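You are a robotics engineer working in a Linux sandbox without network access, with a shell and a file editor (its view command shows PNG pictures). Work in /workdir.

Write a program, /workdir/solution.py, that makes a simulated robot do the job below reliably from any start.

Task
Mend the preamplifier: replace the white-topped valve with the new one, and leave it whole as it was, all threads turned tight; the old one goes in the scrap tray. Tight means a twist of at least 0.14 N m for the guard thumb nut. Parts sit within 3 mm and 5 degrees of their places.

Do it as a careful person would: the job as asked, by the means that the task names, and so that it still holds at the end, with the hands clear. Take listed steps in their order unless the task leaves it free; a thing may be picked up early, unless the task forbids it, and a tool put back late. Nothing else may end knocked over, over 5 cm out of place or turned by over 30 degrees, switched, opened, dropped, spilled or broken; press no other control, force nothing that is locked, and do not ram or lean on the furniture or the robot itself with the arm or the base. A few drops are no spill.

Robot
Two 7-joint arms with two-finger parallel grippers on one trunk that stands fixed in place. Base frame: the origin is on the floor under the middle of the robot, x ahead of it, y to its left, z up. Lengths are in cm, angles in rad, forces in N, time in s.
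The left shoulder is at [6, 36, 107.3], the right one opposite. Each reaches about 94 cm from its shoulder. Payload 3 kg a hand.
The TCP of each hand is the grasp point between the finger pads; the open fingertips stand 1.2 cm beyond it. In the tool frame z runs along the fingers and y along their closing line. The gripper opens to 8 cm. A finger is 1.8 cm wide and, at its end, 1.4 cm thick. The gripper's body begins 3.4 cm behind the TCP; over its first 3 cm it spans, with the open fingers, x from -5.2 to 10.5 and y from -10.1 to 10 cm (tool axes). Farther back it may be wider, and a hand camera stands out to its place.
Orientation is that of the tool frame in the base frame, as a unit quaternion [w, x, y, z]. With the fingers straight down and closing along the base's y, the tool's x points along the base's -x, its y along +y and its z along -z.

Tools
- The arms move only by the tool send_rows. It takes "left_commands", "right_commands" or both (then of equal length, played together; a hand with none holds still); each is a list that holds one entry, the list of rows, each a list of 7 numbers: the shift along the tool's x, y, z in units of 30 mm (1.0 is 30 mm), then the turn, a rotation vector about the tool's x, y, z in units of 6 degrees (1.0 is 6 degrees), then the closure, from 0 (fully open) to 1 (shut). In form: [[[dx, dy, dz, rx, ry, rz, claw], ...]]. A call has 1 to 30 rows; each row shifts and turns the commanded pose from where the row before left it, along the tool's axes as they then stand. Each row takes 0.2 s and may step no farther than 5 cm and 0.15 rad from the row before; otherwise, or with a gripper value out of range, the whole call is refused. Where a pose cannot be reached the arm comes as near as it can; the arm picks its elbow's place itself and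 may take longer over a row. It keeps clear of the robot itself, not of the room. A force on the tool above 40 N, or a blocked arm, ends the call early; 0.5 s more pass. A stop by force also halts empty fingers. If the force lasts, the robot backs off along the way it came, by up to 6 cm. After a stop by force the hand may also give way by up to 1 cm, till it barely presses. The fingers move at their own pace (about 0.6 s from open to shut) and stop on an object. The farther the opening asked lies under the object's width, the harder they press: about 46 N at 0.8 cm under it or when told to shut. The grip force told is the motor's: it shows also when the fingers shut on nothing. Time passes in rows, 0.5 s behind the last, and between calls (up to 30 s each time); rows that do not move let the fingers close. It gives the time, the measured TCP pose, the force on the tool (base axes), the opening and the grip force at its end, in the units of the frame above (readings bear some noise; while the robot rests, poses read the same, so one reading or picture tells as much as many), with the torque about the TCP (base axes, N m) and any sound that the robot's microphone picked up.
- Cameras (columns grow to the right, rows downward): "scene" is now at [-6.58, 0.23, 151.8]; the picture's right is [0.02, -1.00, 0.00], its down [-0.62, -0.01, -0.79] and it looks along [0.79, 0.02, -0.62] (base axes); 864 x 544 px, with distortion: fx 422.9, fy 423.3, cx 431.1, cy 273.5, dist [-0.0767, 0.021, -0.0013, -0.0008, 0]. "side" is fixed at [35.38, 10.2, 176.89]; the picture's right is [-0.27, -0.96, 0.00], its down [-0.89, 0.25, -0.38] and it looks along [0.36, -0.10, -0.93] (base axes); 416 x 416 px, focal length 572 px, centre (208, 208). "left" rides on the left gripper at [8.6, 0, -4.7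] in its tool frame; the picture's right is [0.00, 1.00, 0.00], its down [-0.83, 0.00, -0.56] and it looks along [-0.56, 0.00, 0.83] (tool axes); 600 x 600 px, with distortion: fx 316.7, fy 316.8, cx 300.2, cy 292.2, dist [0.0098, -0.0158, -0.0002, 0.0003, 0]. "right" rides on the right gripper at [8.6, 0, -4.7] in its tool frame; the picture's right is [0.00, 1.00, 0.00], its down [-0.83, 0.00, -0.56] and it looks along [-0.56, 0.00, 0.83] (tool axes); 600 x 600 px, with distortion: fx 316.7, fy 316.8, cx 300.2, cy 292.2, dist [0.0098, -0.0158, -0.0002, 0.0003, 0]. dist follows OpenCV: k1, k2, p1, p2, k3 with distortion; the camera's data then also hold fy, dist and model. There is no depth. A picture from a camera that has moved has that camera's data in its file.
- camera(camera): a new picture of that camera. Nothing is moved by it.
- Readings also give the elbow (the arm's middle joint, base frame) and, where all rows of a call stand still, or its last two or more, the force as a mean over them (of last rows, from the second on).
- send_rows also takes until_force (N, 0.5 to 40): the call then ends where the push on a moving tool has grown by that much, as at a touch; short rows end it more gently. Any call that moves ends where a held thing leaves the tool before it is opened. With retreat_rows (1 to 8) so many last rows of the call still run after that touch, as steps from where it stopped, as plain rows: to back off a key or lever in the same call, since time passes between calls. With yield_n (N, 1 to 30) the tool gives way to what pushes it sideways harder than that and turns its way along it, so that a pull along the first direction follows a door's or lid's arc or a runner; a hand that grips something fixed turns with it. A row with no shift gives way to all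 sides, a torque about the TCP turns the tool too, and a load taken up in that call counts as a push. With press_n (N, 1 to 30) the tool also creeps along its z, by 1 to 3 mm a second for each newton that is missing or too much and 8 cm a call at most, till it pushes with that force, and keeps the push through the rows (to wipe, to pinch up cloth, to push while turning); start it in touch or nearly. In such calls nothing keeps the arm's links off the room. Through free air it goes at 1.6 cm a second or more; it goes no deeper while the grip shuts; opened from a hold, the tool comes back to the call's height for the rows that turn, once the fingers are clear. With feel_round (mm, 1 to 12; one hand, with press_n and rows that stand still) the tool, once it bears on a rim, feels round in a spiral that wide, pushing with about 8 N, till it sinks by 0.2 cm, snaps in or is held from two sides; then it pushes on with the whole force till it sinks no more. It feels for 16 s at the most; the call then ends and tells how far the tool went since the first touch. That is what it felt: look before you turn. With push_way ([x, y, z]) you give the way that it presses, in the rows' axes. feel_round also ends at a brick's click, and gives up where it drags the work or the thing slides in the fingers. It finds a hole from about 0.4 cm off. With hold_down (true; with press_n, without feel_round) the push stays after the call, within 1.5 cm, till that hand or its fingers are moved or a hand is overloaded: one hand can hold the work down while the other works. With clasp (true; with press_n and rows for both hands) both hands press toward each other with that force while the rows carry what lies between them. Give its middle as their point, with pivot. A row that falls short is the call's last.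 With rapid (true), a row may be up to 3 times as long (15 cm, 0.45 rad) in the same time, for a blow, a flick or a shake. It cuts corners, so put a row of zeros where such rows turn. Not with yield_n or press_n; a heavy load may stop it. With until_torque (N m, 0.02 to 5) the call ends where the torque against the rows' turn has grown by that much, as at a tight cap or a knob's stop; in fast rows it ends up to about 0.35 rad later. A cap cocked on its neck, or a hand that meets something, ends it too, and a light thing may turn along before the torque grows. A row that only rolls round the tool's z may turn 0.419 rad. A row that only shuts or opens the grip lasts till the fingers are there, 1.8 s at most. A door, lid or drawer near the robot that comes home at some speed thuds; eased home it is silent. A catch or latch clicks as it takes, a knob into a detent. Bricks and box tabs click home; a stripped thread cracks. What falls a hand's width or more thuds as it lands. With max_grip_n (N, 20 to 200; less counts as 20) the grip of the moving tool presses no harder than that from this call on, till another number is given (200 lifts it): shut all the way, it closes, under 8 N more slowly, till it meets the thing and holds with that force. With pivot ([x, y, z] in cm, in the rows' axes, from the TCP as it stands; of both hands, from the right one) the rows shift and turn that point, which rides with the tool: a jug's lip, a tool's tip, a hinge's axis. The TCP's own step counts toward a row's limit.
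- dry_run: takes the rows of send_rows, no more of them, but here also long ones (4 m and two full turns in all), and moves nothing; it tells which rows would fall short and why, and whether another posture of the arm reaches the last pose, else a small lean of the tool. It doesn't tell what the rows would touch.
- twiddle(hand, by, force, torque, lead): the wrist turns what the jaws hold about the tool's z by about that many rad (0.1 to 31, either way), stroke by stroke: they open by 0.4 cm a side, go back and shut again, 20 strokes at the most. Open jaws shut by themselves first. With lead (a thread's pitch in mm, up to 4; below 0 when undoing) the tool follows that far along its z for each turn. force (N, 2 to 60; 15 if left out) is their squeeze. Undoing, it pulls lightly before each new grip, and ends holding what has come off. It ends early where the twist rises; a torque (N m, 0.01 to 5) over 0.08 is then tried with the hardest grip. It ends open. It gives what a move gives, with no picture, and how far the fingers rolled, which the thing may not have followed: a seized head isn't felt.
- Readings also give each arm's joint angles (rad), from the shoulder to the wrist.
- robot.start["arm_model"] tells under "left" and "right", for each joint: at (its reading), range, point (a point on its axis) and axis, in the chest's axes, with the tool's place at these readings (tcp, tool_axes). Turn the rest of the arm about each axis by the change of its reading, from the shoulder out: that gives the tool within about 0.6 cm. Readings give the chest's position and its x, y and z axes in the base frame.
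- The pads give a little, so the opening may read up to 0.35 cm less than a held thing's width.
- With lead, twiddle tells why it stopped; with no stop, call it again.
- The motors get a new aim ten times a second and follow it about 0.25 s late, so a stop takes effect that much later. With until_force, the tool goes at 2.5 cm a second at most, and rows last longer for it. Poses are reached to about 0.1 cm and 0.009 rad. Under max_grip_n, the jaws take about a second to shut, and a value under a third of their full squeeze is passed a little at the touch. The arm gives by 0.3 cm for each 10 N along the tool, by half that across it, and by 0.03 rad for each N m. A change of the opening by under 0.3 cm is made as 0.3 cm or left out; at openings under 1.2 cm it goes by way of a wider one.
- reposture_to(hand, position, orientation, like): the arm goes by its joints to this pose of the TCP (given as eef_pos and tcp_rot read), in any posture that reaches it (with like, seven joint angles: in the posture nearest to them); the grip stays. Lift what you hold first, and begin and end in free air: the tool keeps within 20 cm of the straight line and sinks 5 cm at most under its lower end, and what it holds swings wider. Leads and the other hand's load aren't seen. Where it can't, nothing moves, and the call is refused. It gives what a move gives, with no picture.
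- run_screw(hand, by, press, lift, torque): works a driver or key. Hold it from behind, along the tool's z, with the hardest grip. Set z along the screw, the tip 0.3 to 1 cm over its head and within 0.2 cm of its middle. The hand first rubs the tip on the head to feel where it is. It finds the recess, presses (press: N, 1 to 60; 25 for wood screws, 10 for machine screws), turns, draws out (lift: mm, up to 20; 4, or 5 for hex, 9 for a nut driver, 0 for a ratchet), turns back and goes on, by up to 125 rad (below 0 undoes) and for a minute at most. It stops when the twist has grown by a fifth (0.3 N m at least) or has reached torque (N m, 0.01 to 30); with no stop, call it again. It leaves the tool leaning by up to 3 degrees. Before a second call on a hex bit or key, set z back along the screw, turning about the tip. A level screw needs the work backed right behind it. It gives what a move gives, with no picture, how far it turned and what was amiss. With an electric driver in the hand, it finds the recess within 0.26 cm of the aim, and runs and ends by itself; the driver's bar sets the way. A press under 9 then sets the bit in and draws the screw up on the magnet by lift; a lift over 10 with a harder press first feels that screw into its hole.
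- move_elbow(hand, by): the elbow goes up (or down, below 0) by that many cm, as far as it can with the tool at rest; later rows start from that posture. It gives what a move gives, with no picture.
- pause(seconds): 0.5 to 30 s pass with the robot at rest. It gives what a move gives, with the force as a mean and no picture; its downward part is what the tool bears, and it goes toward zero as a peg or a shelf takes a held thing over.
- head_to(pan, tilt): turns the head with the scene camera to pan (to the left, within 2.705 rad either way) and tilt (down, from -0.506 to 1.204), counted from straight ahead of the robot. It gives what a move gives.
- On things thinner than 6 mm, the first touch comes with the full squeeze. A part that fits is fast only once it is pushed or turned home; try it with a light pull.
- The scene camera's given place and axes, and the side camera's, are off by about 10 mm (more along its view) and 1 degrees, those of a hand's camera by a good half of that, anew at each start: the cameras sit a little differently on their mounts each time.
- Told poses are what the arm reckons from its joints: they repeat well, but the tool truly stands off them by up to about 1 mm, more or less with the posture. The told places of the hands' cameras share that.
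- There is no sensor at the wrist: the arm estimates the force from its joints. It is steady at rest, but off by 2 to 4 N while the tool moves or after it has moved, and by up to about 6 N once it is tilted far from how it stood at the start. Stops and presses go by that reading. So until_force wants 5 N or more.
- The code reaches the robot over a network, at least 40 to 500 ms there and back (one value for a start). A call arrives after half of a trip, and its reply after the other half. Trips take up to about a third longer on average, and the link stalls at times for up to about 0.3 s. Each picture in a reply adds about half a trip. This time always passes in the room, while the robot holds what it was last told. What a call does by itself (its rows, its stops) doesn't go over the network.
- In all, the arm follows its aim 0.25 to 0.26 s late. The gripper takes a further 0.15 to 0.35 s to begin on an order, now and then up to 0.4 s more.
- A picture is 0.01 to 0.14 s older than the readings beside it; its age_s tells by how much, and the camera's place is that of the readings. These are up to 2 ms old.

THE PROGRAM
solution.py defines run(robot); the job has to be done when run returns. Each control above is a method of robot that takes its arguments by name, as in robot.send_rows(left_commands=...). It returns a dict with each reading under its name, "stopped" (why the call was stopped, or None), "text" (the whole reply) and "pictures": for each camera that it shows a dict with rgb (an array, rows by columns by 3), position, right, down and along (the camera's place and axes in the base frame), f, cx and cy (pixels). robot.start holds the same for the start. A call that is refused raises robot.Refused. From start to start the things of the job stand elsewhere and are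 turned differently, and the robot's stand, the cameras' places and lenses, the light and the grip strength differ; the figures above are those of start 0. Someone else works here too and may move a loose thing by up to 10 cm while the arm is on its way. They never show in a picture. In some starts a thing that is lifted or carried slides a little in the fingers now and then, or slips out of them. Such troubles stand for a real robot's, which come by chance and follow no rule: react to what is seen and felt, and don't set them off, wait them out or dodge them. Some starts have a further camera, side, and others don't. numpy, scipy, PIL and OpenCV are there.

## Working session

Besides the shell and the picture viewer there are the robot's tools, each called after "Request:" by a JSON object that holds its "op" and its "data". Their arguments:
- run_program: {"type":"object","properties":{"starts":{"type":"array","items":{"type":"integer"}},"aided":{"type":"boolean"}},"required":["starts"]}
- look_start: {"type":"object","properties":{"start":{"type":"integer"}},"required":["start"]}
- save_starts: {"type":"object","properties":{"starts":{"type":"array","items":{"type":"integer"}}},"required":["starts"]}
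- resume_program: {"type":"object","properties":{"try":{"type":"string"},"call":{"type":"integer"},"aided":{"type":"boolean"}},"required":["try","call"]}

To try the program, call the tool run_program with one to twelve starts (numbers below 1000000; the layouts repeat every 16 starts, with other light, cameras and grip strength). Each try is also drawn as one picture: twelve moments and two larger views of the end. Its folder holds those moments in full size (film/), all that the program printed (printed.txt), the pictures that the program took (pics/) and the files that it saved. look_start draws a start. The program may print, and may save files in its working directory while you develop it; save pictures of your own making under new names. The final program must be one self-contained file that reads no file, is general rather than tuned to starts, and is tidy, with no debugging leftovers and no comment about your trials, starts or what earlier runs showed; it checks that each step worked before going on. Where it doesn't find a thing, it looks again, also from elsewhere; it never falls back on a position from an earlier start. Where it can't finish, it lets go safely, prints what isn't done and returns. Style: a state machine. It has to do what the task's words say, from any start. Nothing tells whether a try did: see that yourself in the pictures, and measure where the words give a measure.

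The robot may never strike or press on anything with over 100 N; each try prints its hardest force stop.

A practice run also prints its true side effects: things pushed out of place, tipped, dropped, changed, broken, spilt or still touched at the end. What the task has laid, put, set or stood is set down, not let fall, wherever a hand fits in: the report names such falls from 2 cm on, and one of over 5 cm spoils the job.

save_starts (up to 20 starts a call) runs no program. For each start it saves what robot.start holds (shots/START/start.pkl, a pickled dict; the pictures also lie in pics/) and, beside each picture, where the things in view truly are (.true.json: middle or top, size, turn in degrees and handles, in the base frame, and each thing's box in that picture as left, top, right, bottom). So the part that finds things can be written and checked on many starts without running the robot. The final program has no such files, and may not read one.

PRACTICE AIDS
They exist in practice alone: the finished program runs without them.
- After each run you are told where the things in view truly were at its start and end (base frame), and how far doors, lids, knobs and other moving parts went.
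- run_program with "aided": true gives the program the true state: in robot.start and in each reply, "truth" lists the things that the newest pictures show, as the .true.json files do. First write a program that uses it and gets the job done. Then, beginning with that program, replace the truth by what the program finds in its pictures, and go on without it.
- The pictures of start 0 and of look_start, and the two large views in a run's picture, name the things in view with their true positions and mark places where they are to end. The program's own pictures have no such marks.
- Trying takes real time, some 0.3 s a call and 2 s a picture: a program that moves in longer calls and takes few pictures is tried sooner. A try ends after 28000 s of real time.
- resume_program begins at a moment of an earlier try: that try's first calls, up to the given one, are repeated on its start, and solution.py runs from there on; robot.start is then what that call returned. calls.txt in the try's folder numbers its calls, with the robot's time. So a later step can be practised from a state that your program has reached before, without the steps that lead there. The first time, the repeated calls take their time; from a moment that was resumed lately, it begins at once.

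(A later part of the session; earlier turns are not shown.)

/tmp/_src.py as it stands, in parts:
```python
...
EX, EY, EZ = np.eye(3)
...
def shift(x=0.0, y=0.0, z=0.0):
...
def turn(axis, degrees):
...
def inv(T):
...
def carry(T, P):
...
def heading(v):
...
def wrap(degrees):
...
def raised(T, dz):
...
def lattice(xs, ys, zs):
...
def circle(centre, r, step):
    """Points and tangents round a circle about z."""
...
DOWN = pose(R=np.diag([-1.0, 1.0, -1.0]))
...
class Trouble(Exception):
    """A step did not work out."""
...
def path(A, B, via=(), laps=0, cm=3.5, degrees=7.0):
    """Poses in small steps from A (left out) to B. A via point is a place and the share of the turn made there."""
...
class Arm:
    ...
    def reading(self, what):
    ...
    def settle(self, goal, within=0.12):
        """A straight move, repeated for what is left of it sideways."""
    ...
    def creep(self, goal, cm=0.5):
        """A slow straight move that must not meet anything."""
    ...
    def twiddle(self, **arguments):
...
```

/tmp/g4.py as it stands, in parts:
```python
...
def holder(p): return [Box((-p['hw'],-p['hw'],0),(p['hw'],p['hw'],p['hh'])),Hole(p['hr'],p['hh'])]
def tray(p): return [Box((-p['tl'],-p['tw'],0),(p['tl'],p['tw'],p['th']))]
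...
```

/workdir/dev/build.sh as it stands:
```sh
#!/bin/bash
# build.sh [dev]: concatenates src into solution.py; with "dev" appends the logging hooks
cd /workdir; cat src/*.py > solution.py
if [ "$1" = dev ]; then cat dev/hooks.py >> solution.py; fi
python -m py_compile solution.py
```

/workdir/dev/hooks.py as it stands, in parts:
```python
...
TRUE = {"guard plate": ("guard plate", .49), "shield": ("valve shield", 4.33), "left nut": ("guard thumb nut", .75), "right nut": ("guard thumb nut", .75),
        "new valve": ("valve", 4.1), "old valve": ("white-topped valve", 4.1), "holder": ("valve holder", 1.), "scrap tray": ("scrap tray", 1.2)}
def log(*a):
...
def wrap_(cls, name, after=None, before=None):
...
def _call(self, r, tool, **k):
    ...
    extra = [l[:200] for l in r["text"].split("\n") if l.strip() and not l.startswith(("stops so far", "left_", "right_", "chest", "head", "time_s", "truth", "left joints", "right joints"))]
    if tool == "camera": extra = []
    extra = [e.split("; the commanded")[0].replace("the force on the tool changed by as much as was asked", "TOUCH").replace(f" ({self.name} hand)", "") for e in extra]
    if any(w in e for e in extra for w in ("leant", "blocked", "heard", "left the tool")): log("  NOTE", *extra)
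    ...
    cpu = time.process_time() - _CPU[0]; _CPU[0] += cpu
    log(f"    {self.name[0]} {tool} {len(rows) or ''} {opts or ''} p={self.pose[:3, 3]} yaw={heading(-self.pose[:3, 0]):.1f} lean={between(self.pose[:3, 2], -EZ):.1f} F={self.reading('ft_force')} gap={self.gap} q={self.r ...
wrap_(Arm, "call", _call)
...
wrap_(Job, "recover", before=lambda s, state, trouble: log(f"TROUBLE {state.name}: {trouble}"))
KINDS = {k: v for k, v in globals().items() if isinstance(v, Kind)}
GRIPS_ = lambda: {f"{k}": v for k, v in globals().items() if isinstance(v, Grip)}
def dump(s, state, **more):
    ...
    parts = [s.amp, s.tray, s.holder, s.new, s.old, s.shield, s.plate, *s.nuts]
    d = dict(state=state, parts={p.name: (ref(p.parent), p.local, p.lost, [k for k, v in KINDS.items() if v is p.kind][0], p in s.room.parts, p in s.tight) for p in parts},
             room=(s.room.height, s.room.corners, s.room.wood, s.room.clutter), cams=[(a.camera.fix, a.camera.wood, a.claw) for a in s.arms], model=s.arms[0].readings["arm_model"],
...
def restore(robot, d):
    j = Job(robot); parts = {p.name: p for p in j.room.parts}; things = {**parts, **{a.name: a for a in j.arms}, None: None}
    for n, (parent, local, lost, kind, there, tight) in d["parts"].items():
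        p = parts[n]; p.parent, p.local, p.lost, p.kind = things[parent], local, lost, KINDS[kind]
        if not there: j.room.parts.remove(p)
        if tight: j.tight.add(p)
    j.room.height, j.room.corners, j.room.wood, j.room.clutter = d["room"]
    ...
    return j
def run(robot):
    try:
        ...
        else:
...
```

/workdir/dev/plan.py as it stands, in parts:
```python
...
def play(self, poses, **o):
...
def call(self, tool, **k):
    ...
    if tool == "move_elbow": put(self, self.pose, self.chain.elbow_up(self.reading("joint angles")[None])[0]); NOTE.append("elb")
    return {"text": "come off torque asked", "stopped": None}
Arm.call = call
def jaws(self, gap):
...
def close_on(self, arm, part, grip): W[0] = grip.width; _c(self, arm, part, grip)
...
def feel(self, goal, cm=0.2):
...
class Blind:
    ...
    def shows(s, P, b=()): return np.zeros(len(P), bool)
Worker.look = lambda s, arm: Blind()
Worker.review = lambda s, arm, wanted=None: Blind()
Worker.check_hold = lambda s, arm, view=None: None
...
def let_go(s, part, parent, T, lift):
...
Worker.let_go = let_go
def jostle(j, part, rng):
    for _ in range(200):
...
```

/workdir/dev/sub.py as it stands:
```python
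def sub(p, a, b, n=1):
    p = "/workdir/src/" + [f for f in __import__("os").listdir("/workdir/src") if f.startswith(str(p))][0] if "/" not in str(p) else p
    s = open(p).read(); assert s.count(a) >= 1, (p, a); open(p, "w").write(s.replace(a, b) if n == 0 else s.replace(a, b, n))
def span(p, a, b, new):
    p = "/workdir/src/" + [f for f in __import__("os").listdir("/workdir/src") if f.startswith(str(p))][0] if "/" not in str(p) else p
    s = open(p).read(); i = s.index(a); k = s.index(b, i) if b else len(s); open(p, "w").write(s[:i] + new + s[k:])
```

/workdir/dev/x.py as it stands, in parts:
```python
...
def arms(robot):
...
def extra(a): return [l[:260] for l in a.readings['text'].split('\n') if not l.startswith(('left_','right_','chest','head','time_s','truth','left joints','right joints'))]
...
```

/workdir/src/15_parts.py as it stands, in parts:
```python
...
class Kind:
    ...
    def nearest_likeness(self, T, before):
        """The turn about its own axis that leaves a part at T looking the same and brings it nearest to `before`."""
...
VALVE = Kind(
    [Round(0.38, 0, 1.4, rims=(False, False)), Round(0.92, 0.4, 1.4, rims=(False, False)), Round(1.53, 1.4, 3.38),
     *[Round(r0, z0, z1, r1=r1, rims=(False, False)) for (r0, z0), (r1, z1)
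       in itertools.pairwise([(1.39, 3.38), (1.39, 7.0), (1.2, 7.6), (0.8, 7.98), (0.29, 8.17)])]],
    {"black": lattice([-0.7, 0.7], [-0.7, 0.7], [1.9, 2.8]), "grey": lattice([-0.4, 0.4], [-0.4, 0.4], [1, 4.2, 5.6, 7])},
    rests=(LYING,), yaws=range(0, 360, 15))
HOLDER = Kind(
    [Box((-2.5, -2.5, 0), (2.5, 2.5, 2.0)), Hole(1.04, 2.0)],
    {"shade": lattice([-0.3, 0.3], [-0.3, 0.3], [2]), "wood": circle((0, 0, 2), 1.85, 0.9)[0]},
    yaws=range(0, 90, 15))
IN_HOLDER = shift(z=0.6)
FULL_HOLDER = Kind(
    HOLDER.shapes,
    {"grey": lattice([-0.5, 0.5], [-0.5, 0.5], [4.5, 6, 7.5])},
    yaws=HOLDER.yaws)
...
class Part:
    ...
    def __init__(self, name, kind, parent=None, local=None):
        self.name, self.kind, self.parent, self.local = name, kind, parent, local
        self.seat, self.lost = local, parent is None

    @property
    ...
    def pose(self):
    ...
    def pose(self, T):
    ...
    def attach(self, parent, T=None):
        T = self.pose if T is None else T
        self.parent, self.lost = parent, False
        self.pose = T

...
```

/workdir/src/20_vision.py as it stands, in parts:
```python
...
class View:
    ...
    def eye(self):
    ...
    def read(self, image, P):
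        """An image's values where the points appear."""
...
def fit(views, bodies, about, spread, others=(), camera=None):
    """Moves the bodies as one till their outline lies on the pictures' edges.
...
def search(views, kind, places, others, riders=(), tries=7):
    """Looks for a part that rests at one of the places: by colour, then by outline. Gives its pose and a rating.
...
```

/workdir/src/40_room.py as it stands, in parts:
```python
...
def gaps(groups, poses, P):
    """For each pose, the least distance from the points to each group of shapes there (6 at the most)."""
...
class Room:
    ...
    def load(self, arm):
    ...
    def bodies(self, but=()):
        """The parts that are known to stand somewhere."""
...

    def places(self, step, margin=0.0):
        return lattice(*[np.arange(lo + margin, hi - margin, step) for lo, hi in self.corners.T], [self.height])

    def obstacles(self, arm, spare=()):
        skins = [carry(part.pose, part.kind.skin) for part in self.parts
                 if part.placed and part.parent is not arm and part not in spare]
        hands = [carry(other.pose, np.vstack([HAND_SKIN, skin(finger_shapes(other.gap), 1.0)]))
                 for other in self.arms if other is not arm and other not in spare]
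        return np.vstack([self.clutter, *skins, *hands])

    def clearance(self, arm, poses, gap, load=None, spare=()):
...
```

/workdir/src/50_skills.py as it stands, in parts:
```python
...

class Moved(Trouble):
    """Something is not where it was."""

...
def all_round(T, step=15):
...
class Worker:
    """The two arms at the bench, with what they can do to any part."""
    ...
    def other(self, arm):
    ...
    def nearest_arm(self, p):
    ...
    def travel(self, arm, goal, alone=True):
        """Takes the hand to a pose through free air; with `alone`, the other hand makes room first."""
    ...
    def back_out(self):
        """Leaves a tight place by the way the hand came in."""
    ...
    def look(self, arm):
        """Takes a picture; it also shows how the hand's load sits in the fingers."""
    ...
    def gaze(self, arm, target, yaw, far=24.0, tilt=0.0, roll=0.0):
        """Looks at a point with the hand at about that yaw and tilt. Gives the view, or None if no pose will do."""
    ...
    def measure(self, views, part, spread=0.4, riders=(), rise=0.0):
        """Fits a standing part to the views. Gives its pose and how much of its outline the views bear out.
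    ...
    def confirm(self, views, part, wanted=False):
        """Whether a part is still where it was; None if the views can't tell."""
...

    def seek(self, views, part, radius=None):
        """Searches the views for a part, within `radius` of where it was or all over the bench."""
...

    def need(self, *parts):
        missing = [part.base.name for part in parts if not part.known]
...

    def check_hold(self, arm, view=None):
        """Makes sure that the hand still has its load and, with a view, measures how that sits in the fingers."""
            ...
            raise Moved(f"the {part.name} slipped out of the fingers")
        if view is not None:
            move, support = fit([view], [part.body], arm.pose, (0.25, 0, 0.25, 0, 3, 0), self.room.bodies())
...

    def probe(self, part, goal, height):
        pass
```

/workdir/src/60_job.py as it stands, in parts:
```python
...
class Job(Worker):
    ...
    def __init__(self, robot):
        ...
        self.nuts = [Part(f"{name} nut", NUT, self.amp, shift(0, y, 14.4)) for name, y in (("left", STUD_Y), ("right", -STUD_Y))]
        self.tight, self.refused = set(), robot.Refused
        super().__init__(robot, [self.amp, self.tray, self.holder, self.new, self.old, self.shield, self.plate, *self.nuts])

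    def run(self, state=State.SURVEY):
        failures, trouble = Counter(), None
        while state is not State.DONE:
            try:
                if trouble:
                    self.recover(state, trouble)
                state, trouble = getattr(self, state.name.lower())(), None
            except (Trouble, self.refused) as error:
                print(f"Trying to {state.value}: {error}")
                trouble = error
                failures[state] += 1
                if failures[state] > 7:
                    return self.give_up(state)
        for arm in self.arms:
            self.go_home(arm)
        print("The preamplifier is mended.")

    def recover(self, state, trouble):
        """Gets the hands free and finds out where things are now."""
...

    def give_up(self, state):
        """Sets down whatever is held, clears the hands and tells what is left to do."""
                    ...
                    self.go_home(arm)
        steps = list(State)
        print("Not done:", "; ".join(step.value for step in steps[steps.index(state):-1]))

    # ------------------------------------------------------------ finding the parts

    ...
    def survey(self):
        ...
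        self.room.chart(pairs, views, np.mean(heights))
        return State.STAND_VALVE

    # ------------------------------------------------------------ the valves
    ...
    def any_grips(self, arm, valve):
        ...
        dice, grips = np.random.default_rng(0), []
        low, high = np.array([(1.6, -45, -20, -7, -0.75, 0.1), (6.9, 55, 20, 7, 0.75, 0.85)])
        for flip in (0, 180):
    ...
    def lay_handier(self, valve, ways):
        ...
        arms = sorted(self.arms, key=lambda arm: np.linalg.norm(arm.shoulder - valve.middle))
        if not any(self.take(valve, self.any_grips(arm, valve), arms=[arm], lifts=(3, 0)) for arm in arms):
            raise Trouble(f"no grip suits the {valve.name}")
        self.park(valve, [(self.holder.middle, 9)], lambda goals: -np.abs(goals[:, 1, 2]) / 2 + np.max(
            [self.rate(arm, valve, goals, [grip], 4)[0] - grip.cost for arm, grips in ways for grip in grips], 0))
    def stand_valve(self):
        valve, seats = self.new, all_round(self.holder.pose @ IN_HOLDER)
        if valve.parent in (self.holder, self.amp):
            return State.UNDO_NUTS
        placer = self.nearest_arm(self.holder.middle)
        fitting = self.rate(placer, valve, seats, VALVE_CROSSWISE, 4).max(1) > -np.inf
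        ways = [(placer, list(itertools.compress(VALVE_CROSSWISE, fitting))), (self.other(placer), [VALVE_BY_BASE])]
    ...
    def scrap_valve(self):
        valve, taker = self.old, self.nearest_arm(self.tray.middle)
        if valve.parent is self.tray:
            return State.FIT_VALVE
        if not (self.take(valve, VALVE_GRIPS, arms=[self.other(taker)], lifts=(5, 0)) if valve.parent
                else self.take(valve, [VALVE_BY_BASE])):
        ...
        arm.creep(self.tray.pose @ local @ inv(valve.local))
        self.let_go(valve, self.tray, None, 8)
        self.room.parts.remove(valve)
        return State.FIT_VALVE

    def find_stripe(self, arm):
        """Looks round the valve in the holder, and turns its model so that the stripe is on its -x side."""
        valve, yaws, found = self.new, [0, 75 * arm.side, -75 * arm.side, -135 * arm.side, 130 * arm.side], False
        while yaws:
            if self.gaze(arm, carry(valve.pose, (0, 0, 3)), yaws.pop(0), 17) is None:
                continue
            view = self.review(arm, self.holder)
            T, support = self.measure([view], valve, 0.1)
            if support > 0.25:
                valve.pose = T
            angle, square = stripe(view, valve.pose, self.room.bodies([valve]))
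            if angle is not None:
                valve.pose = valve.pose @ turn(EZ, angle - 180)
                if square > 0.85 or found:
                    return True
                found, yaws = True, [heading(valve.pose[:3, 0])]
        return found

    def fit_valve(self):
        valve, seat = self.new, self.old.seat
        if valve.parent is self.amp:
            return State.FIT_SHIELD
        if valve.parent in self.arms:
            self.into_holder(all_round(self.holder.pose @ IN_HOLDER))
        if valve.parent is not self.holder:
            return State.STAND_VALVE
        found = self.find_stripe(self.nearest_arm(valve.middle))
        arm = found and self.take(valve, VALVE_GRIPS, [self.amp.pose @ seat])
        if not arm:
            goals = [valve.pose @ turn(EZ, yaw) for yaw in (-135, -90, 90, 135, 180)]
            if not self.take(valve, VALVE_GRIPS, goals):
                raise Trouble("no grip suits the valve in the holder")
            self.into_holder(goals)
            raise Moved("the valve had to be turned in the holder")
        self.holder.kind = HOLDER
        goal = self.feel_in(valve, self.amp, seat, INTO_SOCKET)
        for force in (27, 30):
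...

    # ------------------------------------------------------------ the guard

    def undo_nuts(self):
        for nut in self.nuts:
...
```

```bash
cd /workdir; cat > /tmp/e.py <<'E'
exec(open("dev/sub.py").read())
sub(60, "(1.6, -45, -20, -7, -0.75, 0.1), (6.9, 55, 20, 7, 0.75, 0.85)", "(1.6, -45, -20, -7, -0.4, 0.1), (6.9, 55, 20, 7, 0.4, 0.85)")
# ---- places on top of things
span(40, "    def places(", "    def obstacles(", '''    def places(self, step, margin=0.0):
        return lattice(*[np.arange(lo + margin, hi - margin, step) for lo, hi in self.corners.T], [self.height])

    def ledges(self, but):
        """Places on the flat tops of the parts."""
        tops = [carry(T, lattice(*[np.arange(lo + 0.25, hi, 0.5) for lo, hi in zip(s.lo[:2], s.hi)], [s.hi[2]]))
                for shapes, T in self.bodies(but) for s in shapes if isinstance(s, Box) and T[2, 2] > 0.9]
        return np.vstack([np.zeros((0, 3)), *tops])

''')
span(50, "    def seek(", "    def need(", '''    def seek(self, views, part, radius=None, least=0.45):
        """Searches the views for a part, within `radius` of where it was or all over the bench."""
        places, riders = self.room.places(0.5), self.riders(part)
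        if part.dropped:
            places = np.vstack([places, self.room.ledges([part])])
        if radius:
            places = places[np.linalg.norm((places - part.middle)[:, :2], axis=1) < radius]
        T, rating = search(views, part.kind, places, self.room.bodies([part, *riders]),
                           [(rider.kind.shapes, rider.local) for rider in riders])
        part.lost = rating < least
        if not part.lost:
            part.pose = T @ part.kind.nearest_likeness(T, part.local)
        return not part.lost

    def review(self, arm, wanted=None, view=None):
        """Brings all that a picture shows close by up to date."""
        view, moved = view or self.look(arm), []
        for part in self.room.parts:
            near = part.parent is None and part.known and np.linalg.norm(part.middle - view.eye[:3, 3]) < 35
            if near or part is wanted:
                before = part.middle
                if self.confirm([view], part, part is wanted) is False:
                    self.seek([view], part, 14)
                if part.lost or np.linalg.norm(part.middle - before) > 1.0:
                    moved.append(part.name)
        if moved:
            raise Replan(f"not where it was: the {', the '.join(moved)}")
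        return view

    def take_stock(self, centre, views=()):
        """Looks the bench over till every loose part is accounted for, or all the ways to look are used up."""
        loose, views = [part for part in self.room.parts if part.parent is None], list(views)
        for yaw, least in ((0, 0.45), (50, 0.42), (-50, 0.36)):
            for dy in (22, -22) if yaw or not views else ():
                lost = [part.middle for part in loose if part.lost and part.placed]
                target = centre + (0, dy, 0) if not (yaw and lost) else lost[0] * (1, 1, 0) + (0, dy / 4, self.room.height)
                arm = self.nearest_arm(target + (0, dy / 2, 0))
                views.append(self.gaze(arm, target, yaw * arm.side, 32, 10))
            views = [view for view in views if view]
            for part in loose:
                if views and not part.lost and self.confirm(views, part) is False:
                    part.lost = True
            for part in loose:
                if views and part.lost and not (part.placed and self.seek(views, part, 18, least)):
                    self.seek(views, part, None, least)
            if not any(part.lost for part in loose):
                break

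    def look_below(self, part, seats):
        """Looks closely where a part fell: it may have gone into one of the seats (a part, and a pose on that)."""
        spot, arm = part.middle, self.nearest_arm(part.middle)
        seats = [(base, local) for base, local in seats if np.linalg.norm((carry(base.pose, local[:3, 3]) - spot)[:2]) < 3]
        target = carry(seats[0][0].pose @ seats[0][1], part.kind.middle) if seats else spot
        views = list(filter(None, [self.gaze(arm, target, yaw * arm.side, 21) for yaw in (0, -70)]))
        for base, local in seats if views else ():
            T = base.pose @ local
            move, support = fit(views, [(part.kind.shapes, T)], T, (0.1, 0.1, 0.2, 0, 0, 0), self.room.bodies())
            if support > 0.42 and np.linalg.norm(move[:3, 3]) < 0.45:
                part.attach(base, T @ part.kind.nearest_likeness(T, part.pose))
                break
        return views

''')
span(50, "    def check_hold(", "        if view is not None:", '''    def drop(self, part):
        """Notes that a part has fallen, to somewhere below where it was."""
        T = part.kind.rests[0]
        part.attach(None, pose((part.middle - carry(T, part.kind.middle)) * (1, 1, 0) + self.room.height * EZ) @ T)
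        part.lost = part.dropped = True

    def check_hold(self, arm, view=None):
        """Makes sure that the hand still has its load and, with a view, measures how that sits in the fingers."""
        part = self.room.load(arm)
        if part is None:
            return
        if arm.gap < self.grips[part].width - 0.7:
            self.drop(part)
            raise Replan(f"the {part.name} slipped out of the fingers")
''')
sub(15, "        self.seat, self.lost = local, parent is None\n", "        self.seat, self.lost, self.dropped = local, parent is None, False\n")
sub(15, "        self.parent, self.lost = parent, False\n", "        self.parent, self.lost, self.dropped = parent, False, False\n")
sub(50, '''class Moved(Trouble):
    """Something is not where it was."""''', '''class Replan(Trouble):
    """Things have changed, and the step has to be thought out anew."""''')
sub(50, '''    def probe(self''', '''    def snap_home(self, part, forces):
        """Pushes a held part straight down till its push fit takes."""
        arm = part.parent
        for force in forces:
            arm.play([arm.pose] * 8, press_n=force)
            if "snap" in arm.readings["text"]:
                return
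        raise Trouble(f"the {part.name} does not snap home")

    def drag(self, part, spot):
        """Presses on a spot of a hemmed-in part with shut fingers and draws it to where there is more room."""
        arm = self.nearest_arm(spot)
        things, moves = self.room.obstacles(arm, [part, *self.arms]), pose(circle((0, 0, 0), 3.5, 1.0)[0])
        free = [gaps([(part.kind.shapes, np.eye(4))], pose(u * moves[:, :3, 3]) @ part.pose, things)[0] for u in (0, 0.4, 0.7, 1)]
        inset = self.room.inset(carry(part.pose, part.kind.skin) + moves[:, None, :3, 3]).min(1)
        gain = KDTree(things).query(spot + moves[:, :3, 3])[0] + np.minimum(inset, 3) / 3
        leans = [np.eye(4)] + [turn(EZ, way) @ turn(EY, 18) @ turn(EZ, -way) for way in range(0, 360, 45)]
        hands = np.array([pose(spot) @ lean @ turn(EZ, yaw) @ DOWN @ shift(z=-1.2) for lean in leans for yaw in range(0, 360, 30)])
        ease = lambda poses: self.room.ease(arm, poses, 0.0, 3, [part, self.other(arm)]) - 10 * (1 + poses[:, 2, 2])
        usable = (np.min(free, 0) > np.minimum(free[0], 0.4) - 0.15) & (inset > 1)
        for move in moves[usable][np.argsort(-gain[usable])]:
            rating = np.minimum(ease(hands), ease(move @ hands))
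            if rating.max() > -np.inf:
                break
        else:
            raise Trouble(f"the {part.name} can't be reached")
        hand = inv(part.pose) @ hands[rating.argmax()]
        arm.jaws(0)
        self.travel(arm, raised(part.pose @ hand, 3))
        self.review(arm, part)
        arm.settle(raised(part.pose @ hand, 3))
        self.way_out = arm, arm.pose[:3, 3]
        arm.creep(raised(part.pose @ hand, 0.8))
        arm.feel(raised(part.pose @ hand, -0.5))
        arm.play(path(arm.pose, move @ arm.pose, cm=0.25)[0], press_n=7, push_way=(-arm.pose[2, :3]).tolist())
        part.pose, self.way_out = move @ part.pose, (arm, arm.pose[:3, 3] + 4 * EZ)
        self.back_out()
        arm.jaws(5)
        self.seek([self.look(arm)], part, 8)

    def probe(self''')
for f in (50, 60): sub(f, "Moved", "Replan", 0) if "Moved" in open("src/" + [x for x in __import__("os").listdir("src") if x.startswith(str(f))][0]).read() else None
span(60, "    def recover(", "    # ------------------------------------------------------------ finding", '''    def seats(self, part):
        """Where a part may come to sit when it falls straight down."""
        if part in self.nuts:
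            return [(self.amp, raised(part.seat, THREAD))] if self.plate.parent is self.amp else []
        if part.kind is VALVE:
            taken = [valve.parent for valve in (self.old, self.new)]
            return [seat for seat in ((self.amp, self.old.seat), (self.holder, IN_HOLDER)) if seat[0] not in taken]
        return [(self.amp, part.seat)]

    def recover(self, state, trouble):
        """Gets the hands free and finds out where things are now."""
        for arm in self.arms:
            with suppress(Replan):
                self.check_hold(arm)
            if not self.room.load(arm) and arm.claw == 1:
                arm.jaws(max(arm.gap + 1.8, 3.9))
        self.back_out()
        views = [view for part in self.room.parts if part.lost and part.dropped for view in self.look_below(part, self.seats(part))]
        self.holder.kind = FULL_HOLDER if self.riders(self.holder) else HOLDER
        if state is not State.SURVEY and (not isinstance(trouble, Replan) or any(part.lost for part in self.room.parts)):
            self.take_stock(self.amp.pose[:3, 3], views)

    def give_up(self, state):
        """Sets down whatever is held, clears the hands and tells what is left to do."""
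        for arm in self.arms:
            for step in (self.put_away, self.put_away, self.lower_load, self.go_home):
                with suppress(Trouble, self.refused):
                    self.back_out()
                    step(arm)
        steps = list(State)
        print("Not done:", "; ".join(step.value for step in steps[steps.index(state):-1]))

    def put_away(self, arm):
        part = self.room.load(arm)
        if part and part.kind is VALVE and part.pose[2, 2] > 0.5 and self.seats(part):
            base, local = self.seats(part)[-1]
            self.let_go(part, base, self.feel_in(part, base, local @ turn(EZ, heading((inv(base.pose) @ part.pose)[:3, 0])), INTO_HOLDER), 5)
        elif part:
            self.set_aside(part)

    def lower_load(self, arm):
        part = self.room.load(arm)
        if part and self.room.inset(part.middle) > 2 and arm.feel(raised(arm.pose, self.room.height - arm.pose[2, 3]), 0.4):
            self.let_go(part, None, None, 6)

''')
sub(60, '''        if not any(self.take(valve, self.any_grips(arm, valve), arms=[arm], lifts=(3, 0)) for arm in arms):
            raise Trouble(f"no grip suits the {valve.name}")
''', '''        self.need(valve)
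        if not any(self.take(valve, self.any_grips(arm, valve), arms=[arm], lifts=(3, 0)) for arm in arms):
            return self.drag(valve, carry(valve.pose, (0, 0, 2.4)) + 1.53 * EZ)
''')
sub(60, '''            raise Replan("the new valve lay awkwardly and was laid down anew")
''', '''            return State.STAND_VALVE
''')
span(60, "        self.let_go(valve, self.tray, None, 8)", "    # ------------------------------------------------------------ the guard", '''        self.let_go(valve, self.tray, None, 8)
        self.room.parts.remove(valve)
        return State.SCRAP_VALVE

    def tray_is_filled(self):
        """Whether something covers a good part of the tray's red floor."""
        arm = self.nearest_arm(self.tray.middle)
        for yaw in (0, 50 * arm.side):
            view = self.gaze(arm, self.tray.middle, yaw, 20)
            if view:
                self.review(arm, self.tray, view)
                floor = carry(self.tray.pose, lattice(np.linspace(-5, 5, 21), np.linspace(-2.5, 2.5, 11), [2.0]))
                if view.read(view.tints["red"], floor[view.shows(floor)]).mean() < 0.87:
                    return True
        return False

    def find_stripe(self, arm):
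        """Looks round the valve in the holder till two views agree on its stripe, and turns its model's -x side to that."""
        valve, yaws, sightings = self.new, [yaw * arm.side for yaw in (0, 75, -75, -135, 130, 35, -40)], []
        for _ in range(12):
            view = yaws and self.gaze(arm, carry(valve.pose, (0, 0, 3)), yaws.pop(0), 17)
            if not view:
                continue
            T, support = self.measure([self.review(arm, self.holder, view)], valve, 0.1)
            if support > 0.25:
                valve.pose = T
            angle, square = stripe(view, valve.pose, self.room.bodies([valve]))
            if angle is None:
                continue
            angle, yaw = angle + heading(valve.pose[:3, 0]) - 180, heading(-arm.pose[:3, 0])
            agreeing = [(a, s) for a, s, y in sightings if abs(wrap(a - angle)) < 14 and abs(wrap(y - yaw)) > 12]
            if agreeing:
                weights = np.array([(s - 0.4) ** 3 for _, s in [(angle, square), *agreeing]])
                angle += weights @ [0, *(wrap(a - angle) for a, _ in agreeing)] / weights.sum()
                valve.pose = valve.pose @ turn(EZ, angle - heading(valve.pose[:3, 0]))
                return True
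            sightings.append((angle, square, yaw))
            yaws[:0] = [angle] if abs(wrap(angle - yaw)) > 20 else [yaw - 22 * np.sign(wrap(yaw - angle) or 1)]
        return False

    def fit_valve(self):
        valve, seat = self.new, self.old.seat
        if valve in self.fast:
            return State.FIT_SHIELD
        if valve.parent is self.amp and not self.take(valve, VALVE_GRIPS):
            raise Trouble("the loose valve can't be reached")
        if valve.parent in self.arms:
            self.into_holder(all_round(self.holder.pose @ IN_HOLDER))
        if valve.parent is not self.holder:
            return State.STAND_VALVE
        found = self.find_stripe(self.nearest_arm(valve.middle))
        if not (found and self.take(valve, VALVE_GRIPS, [self.amp.pose @ seat])):
            goals = [valve.pose @ turn(EZ, yaw) for yaw in (-135, -90, 90, 135, 180)]
            if not self.take(valve, VALVE_GRIPS, goals):
                raise Trouble("no grip suits the valve in the holder")
            self.into_holder(goals)
            return State.FIT_VALVE
        self.holder.kind = HOLDER
        goal = self.feel_in(valve, self.amp, seat, INTO_SOCKET)
        self.snap_home(valve, (27, 30))
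        self.fast.add(valve)
        self.let_go(valve, self.amp, goal, 5)
        return State.FIT_SHIELD

''')
sub(60, '''        if valve.parent is self.tray:
            return State.FIT_VALVE
''', '''        if valve.parent is self.tray or valve.lost:
            if self.tray_is_filled():
                valve.attach(self.tray)
                self.room.parts[:] = [part for part in self.room.parts if part is not valve]
                return State.FIT_VALVE
            self.drop(valve)
            self.room.parts[:] = dict.fromkeys([*self.room.parts, valve])
            raise Trouble("the old valve is not in the tray")
        self.need(self.tray)
''')
sub(60, '''        if valve.parent in (self.holder, self.amp):
            return State.UNDO_NUTS
''', '''        if valve.parent in (self.holder, self.amp):
            return State.UNDO_NUTS
        self.need(valve, self.holder)
''')
span(60, "    def undo_nuts(self):", "def run(robot):", '''    def is_aside(self, part):
        return part.parent is None and part.known and part.pose[2, 3] < self.room.height + 0.3

    def reach_for_nut(self, nut):
        choice = self.choose(nut, NUT_GRIPS, joint_room=1.5)
        if choice is None:
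            raise Trouble(f"the {nut.name} can't be reached")
        self.reach_for(choice[0], nut, choice[1])
        return choice

    def undo_nuts(self):
        for nut in self.nuts:
            if nut.parent is self.amp:
                arm, grip = self.reach_for_nut(nut)
                if not any("come off" in arm.twiddle(by=-12.5, force=20, torque=0.5, lead=-PITCH_MM)["text"] for _ in range(6)):
                    raise Trouble(f"the {nut.name} does not come off")
                nut.pose = arm.pose @ inv(grip.pose)
                self.close_on(arm, nut, grip)
                self.lift(arm, 3)
            self.take_off(nut, NUT_GRIPS, 3)
        return State.LIFT_PLATE

    def take_off(self, part, grips, lift):
        if not self.is_aside(part):
            if not self.take(part, grips, lifts=(lift, 0)):
                raise Trouble(f"the {part.name} can't be reached")
            self.set_aside(part)

    def lift_plate(self):
        self.take_off(self.plate, PLATE_GRIPS, 4)
        return State.LIFT_SHIELD

    def lift_shield(self):
        self.take_off(self.shield, SHIELD_GRIPS, 10)
        return State.SCRAP_VALVE

    def put_back(self, part, grips, seats, socket, joint_room=0.45):
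        """Fetches a part and lowers it onto the first of the lists of seats that can be reached. It stays in the hand."""
        for locals_ in seats:
            goals = [self.amp.pose @ local for local in locals_]
            if self.take(part, grips, goals, lifts=(4, socket.depth + 2)):
                goal = self.best_goal(part, goals, socket.depth + 2, 0.0, joint_room)
                if goal is not None:
                    return self.feel_in(part, self.amp, inv(self.amp.pose) @ goal, socket)
        raise Trouble(f"no grip suits the {part.name}")

    def fit_shield(self):
        shield = self.shield
        if shield not in self.fast:
            if shield.parent is self.amp:
                self.take(shield, SHIELD_GRIPS, lifts=(10, 0))
            goal = self.put_back(shield, SHIELD_GRIPS, ([shield.seat], all_round(shield.seat, 45)), OVER_VALVE)
            self.snap_home(shield, (18, 27, 30))
            self.fast.add(shield)
            self.let_go(shield, self.amp, goal, 4.5)
        return State.FIT_PLATE

    def fit_plate(self):
        plate = self.plate
        if plate.parent is not self.amp:
            goal = self.put_back(plate, PLATE_GRIPS, ([plate.seat], all_round(plate.seat, 180)), OVER_STUDS)
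            self.let_go(plate, self.amp, goal, 4)
        return State.TIGHTEN_NUTS

    def proves_tight(self, arm):
        """Turns the nut between the fingers slowly with the hardest grip; a tight one resists almost at once."""
        arm.jaws(0)
        stopped = arm.play(path(arm.pose, arm.pose @ turn(EZ, 22), degrees=0.8)[0], until_torque=TIGHT)
        arm.jaws(NUT_GRIPS[0].opening)
        return bool(stopped) and "torque" in stopped

    def tighten_nuts(self):
        for nut in self.nuts[::-1]:
            if nut in self.fast:
                continue
            if nut.parent is self.amp:
                arm = self.reach_for_nut(nut)[0]
            else:
                self.put_back(nut, NUT_GRIPS, [all_round(raised(nut.seat, THREAD), 30)], ON_STUD, 1.5)
                arm = nut.parent
            nut.attach(self.amp, self.amp.pose @ nut.seat)
            for done in range(6):
                reply = arm.twiddle(by=12.5 if done < 3 else 6, force=35, torque=TIGHT, lead=PITCH_MM)
                if (reply["stopped"] or done > 2) and self.proves_tight(arm):
                    break
            else:
                raise Trouble(f"the {nut.name} does not come tight")
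            self.fast.add(nut)
            self.back_out()
        return State.INSPECT

    def inspect(self):
        """Looks at the finished guard from two sides: each of its parts has to sit as low as it did."""
        arm = self.nearest_arm(self.amp.middle)
        views = list(filter(None, [self.gaze(arm, carry(self.amp.pose, (0, 0, 13)), yaw, 17, 20) for yaw in (-25, 25)]))
        for view in views[-1:]:
            self.review(arm, self.amp, view)
        for part in (self.plate, *self.nuts) if views else ():
            move, support = fit(views, [part.body], part.pose, (0.1, 0.1, 0.3, 0, 0, 0), self.room.bodies([part]))
            self.seen(part, move, support)
            if support < 0.3 or move[2, 3] > 0.35:
                self.fast.discard(part)
                print(f"The {part.name} does not look seated.")
                return State.TIGHTEN_NUTS
        return State.DONE

    def seen(self, part, move, support):
        pass


''')
sub(60, "self.tight, self.refused", "self.fast, self.refused")
span(60, "    def run(self, state", "    def seats(", '''    def run(self, state=State.SURVEY):
        visits, trouble = Counter(), None
        while state is not State.DONE:
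            visits[state] += 1
            if visits[state] > 12:
                return self.give_up(state)
            try:
                if trouble:
                    self.recover(state, trouble)
                state, trouble = getattr(self, state.name.lower())(), None
            except (Trouble, self.refused) as error:
                print(f"Trying to {state.value}: {error}")
                trouble = error
        self.give_up(state)

''')
sub(60, '''        steps = list(State)
        print("Not done:", "; ".join(step.value for step in steps[steps.index(state):-1]))
''', '''        left = [step.value for step in itertools.dropwhile(lambda step: step is not state, State)][:-1]
        print("Not done: " + "; ".join(left) if left else "The preamplifier is mended.")
''')
sub(60, "return self.give_up(state)", "break")
sub(60, "self.give_up(state)", "self.finish(state)")
sub(60, "def give_up(", "def finish(")
sub("dev/hooks.py", "p in s.tight) for p in parts}", "p in s.fast, p.dropped) for p in parts}")
sub("dev/hooks.py", "for n, (parent, local, lost, kind, there, tight) in d[\"parts\"].items():", "for n, (parent, local, lost, kind, there, tight, *dropped) in d[\"parts\"].items():")
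sub("dev/hooks.py", "        if tight: j.tight.add(p)", "        if tight: j.fast.add(p)\n        p.dropped = any(dropped)")
sub("dev/hooks.py", "KINDS = {", '''wrap_(Job, "seen", before=lambda s, part, move, sup: log(f"  inspect {part.name} sup={sup:.2f} move={move[:3, 3]}"))
wrap_(Job, "proves_tight", lambda s, r, arm: log(f"  proves_tight {r}"))
wrap_(Job, "tray_is_filled", lambda s, r: log(f"  tray filled {r}"))
wrap_(Worker, "look_below", lambda s, r, part, seats: log(f"  look_below {part.name} -> {part.parent and part.parent.name}", [(t["centre"], t["yaw"], t["tilt"]) for t in s.arms[0].readings.get("truth", []) if t["name"] == TRUE[part.name][0]]))
_stripe = stripe
def stripe(view, T, others):
    r = _stripe(view, T, others); log(f"  stripe? cam yaw {heading(-view.hand[:3, 0]):.0f}", r[0] and f"{wrap(r[0] + heading(T[:3, 0]) - 180):.1f} facing {r[1]:.2f}"); return r
KINDS = {''')
sub("dev/hooks.py", "gap={self.gap} q=", "Mz={self.reading('moment')[2]:.2f} gap={self.gap} q=")
sub("dev/hooks.py", 'if tool == "camera": extra = []', 'if tool == "camera": extra = []\n    if tool == "twiddle" or "until_torque" in k: extra.append(f"STOPPED={r[\'stopped\']}")')
sub("dev/plan.py", "Worker.review = lambda s, arm, wanted=None: Blind()", "Worker.review = lambda s, arm, wanted=None, view=None: Blind()\nWorker.seek = lambda s, *a: True\nJob.tray_is_filled = lambda s: True\nJob.proves_tight = lambda s, arm: True")
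sub("dev/plan.py", '"stopped": None}', '"stopped": "x" if tool == "twiddle" else None}')
sub("dev/plan.py", "def jostle(", "_dr = Worker.drag\ndef drag(s, part, spot): a = part.middle; _dr(s, part, spot); NOTE.append(f'DRAG{(part.middle - a)[:2]}')\nWorker.drag = drag\ndef jostle(")
E
python /tmp/e.py; dev/build.sh dev; export OMP_NUM_THREADS=1; (python dev/plan.py "[6,2,5,8,9,10,11,15]" > /tmp/p1.txt &  python dev/plan.py "[0,1,3,4,7,12,13,14]" > /tmp/p2.txt; wait); cat /tmp/p1.txt /tmp/p2.txt | cut -c1-330
```

```text
6 cpu 48 t 212 DRAG[-3.15  1.52] l:new@[0,-22] elb l:new l:left@[-2,25] l:right@[-2,-19] l:guard@[0,45] l:shield@[-2,33] repost CLOSE right -0.20 at [71.13  3.4  90.4 ] CLOSE right -1.27 at [71.13  9.4  90.4 ] CLOSE right -1.80 at [71.13  9.4  88.8 ] CLOSE right -3.55 at [71.13  9.4  87.05] r:old CLOSE right -2.55 at [71.13  9.4
      12x Trying to put the old valve in the scrap tray: the tray can't be reached
      1x Not done: put the old valve in the scrap tray; fit the new valve; put the shield back; put the guard plate back; tighten the thumb nuts; check the wor
2 cpu 28 t 321 l:new@[1,28] l:new l:left@[-2,34] r:right@[6,-42] l:guard@[0,44] l:shield@[6,14] r:old elb l:new l:shield l:guard repost 
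5 cpu 39 t 315 l:new@[0,24] elb l:new l:left@[0,24] l:right@[-2,30] l:guard@[0,44] l:shield@[-2,-14] r:old elb l:new l:shield l:guard repost 
8 cpu 22 t 295 l:new@[1,26] CLOSE left -1.57 at [77.7  35.29 89.94] CLOSE left -0.56 at [78.93 29.56 89.94] l:new l:left@[0,28] l:right@[-2,-18] l:guard@[0,36] l:shield@[-2,22] r:old elb l:new l:shield l:guard 
9 cpu 39 t 340 l:new@[0,24] l:new l:left@[-2,28] repost r:right@[0,-40] l:guard@[0,36] l:shield@[-2,22] r:old elb l:new l:shield l:guard repost 
10 cpu 33 t 321 l:new@[1,23] elb l:new l:left@[0,25] l:right@[-2,-15] l:guard@[0,33] l:shield@[-2,43] r:old elb l:new l:shield l:guard 
11 cpu 27 t 300 l:new@[-2,27] l:new l:left@[-2,23] l:right@[-2,-21] l:guard@[2,31] l:shield@[-2,-15] repost r:old elb l:new l:shield l:guard 
15 cpu 33 t 341 l:new@[1,30] l:new l:left@[0,32] r:right@[6,-36] l:guard@[0,40] l:shield@[-2,26] r:old elb l:new l:shield l:guard 
0 cpu 30 t 314 l:new l:left@[-2,23] r:right@[0,-37] l:guard@[0,31] l:shield@[-2,41] repost r:old elb l:new l:shield l:guard 
1 cpu 19 t 292 l:new l:left@[0,27] l:right@[-2,-15] l:guard@[2,41] l:shield@[4,-19] repost r:old elb elb l:new l:shield l:guard 
3 cpu 22 t 300 l:new l:left@[-2,21] l:right@[-2,-15] l:guard@[0,29] l:shield@[-2,15] repost r:old elb l:new l:shield l:guard 
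4 cpu 20 t 304 elb l:new l:left@[-2,22] r:right@[0,-36] l:guard@[0,30] l:shield@[4,22] r:old elb l:new l:shield l:guard 
7 cpu 26 t 286 l:new l:left@[0,23] l:right@[-2,-21] l:guard@[2,31] l:shield@[2,-15] repost r:old elb l:new l:shield l:guard repost 
12 cpu 18 t 290 l:new l:left@[-2,24] l:right@[-2,30] l:guard@[2,48] l:shield@[-2,38] repost r:old elb l:new l:shield l:guard 
13 cpu 31 t 283 l:new l:left@[-2,26] l:right@[-2,-20] l:guard@[0,36] l:shield@[-2,-14] r:old elb nogaze130 l:new l:shield l:guard 
14 cpu 14 t 283 elb l:new l:left@[0,29] l:right@[-2,35] l:guard@[0,45] l:shield@[-2,23] r:old elb l:new l:shield l:guard repost 
```

```bash
cd /workdir && ls && wc -l src/*.py dev/*.py
```

```text
__pycache__
dev
pics
runs
shots
solution.py
src
start0
summ.py
    14 src/00_head.py
   208 src/10_geometry.py
   127 src/15_parts.py
   256 src/20_vision.py
   215 src/30_arm.py
   178 src/40_room.py
   440 src/50_skills.py
   471 src/60_job.py
   122 dev/arm_old.py
    53 dev/ds.py
    60 dev/geo_fit.py
   100 dev/hooks.py
    39 dev/kin.py
    72 dev/lib0.py
    17 dev/mk.py
    15 dev/mont.py
    48 dev/off.py
    77 dev/plan.py
     6 dev/sub.py
     2 dev/v.py
    22 dev/vis.py
    22 dev/x.py
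  2564 total
```

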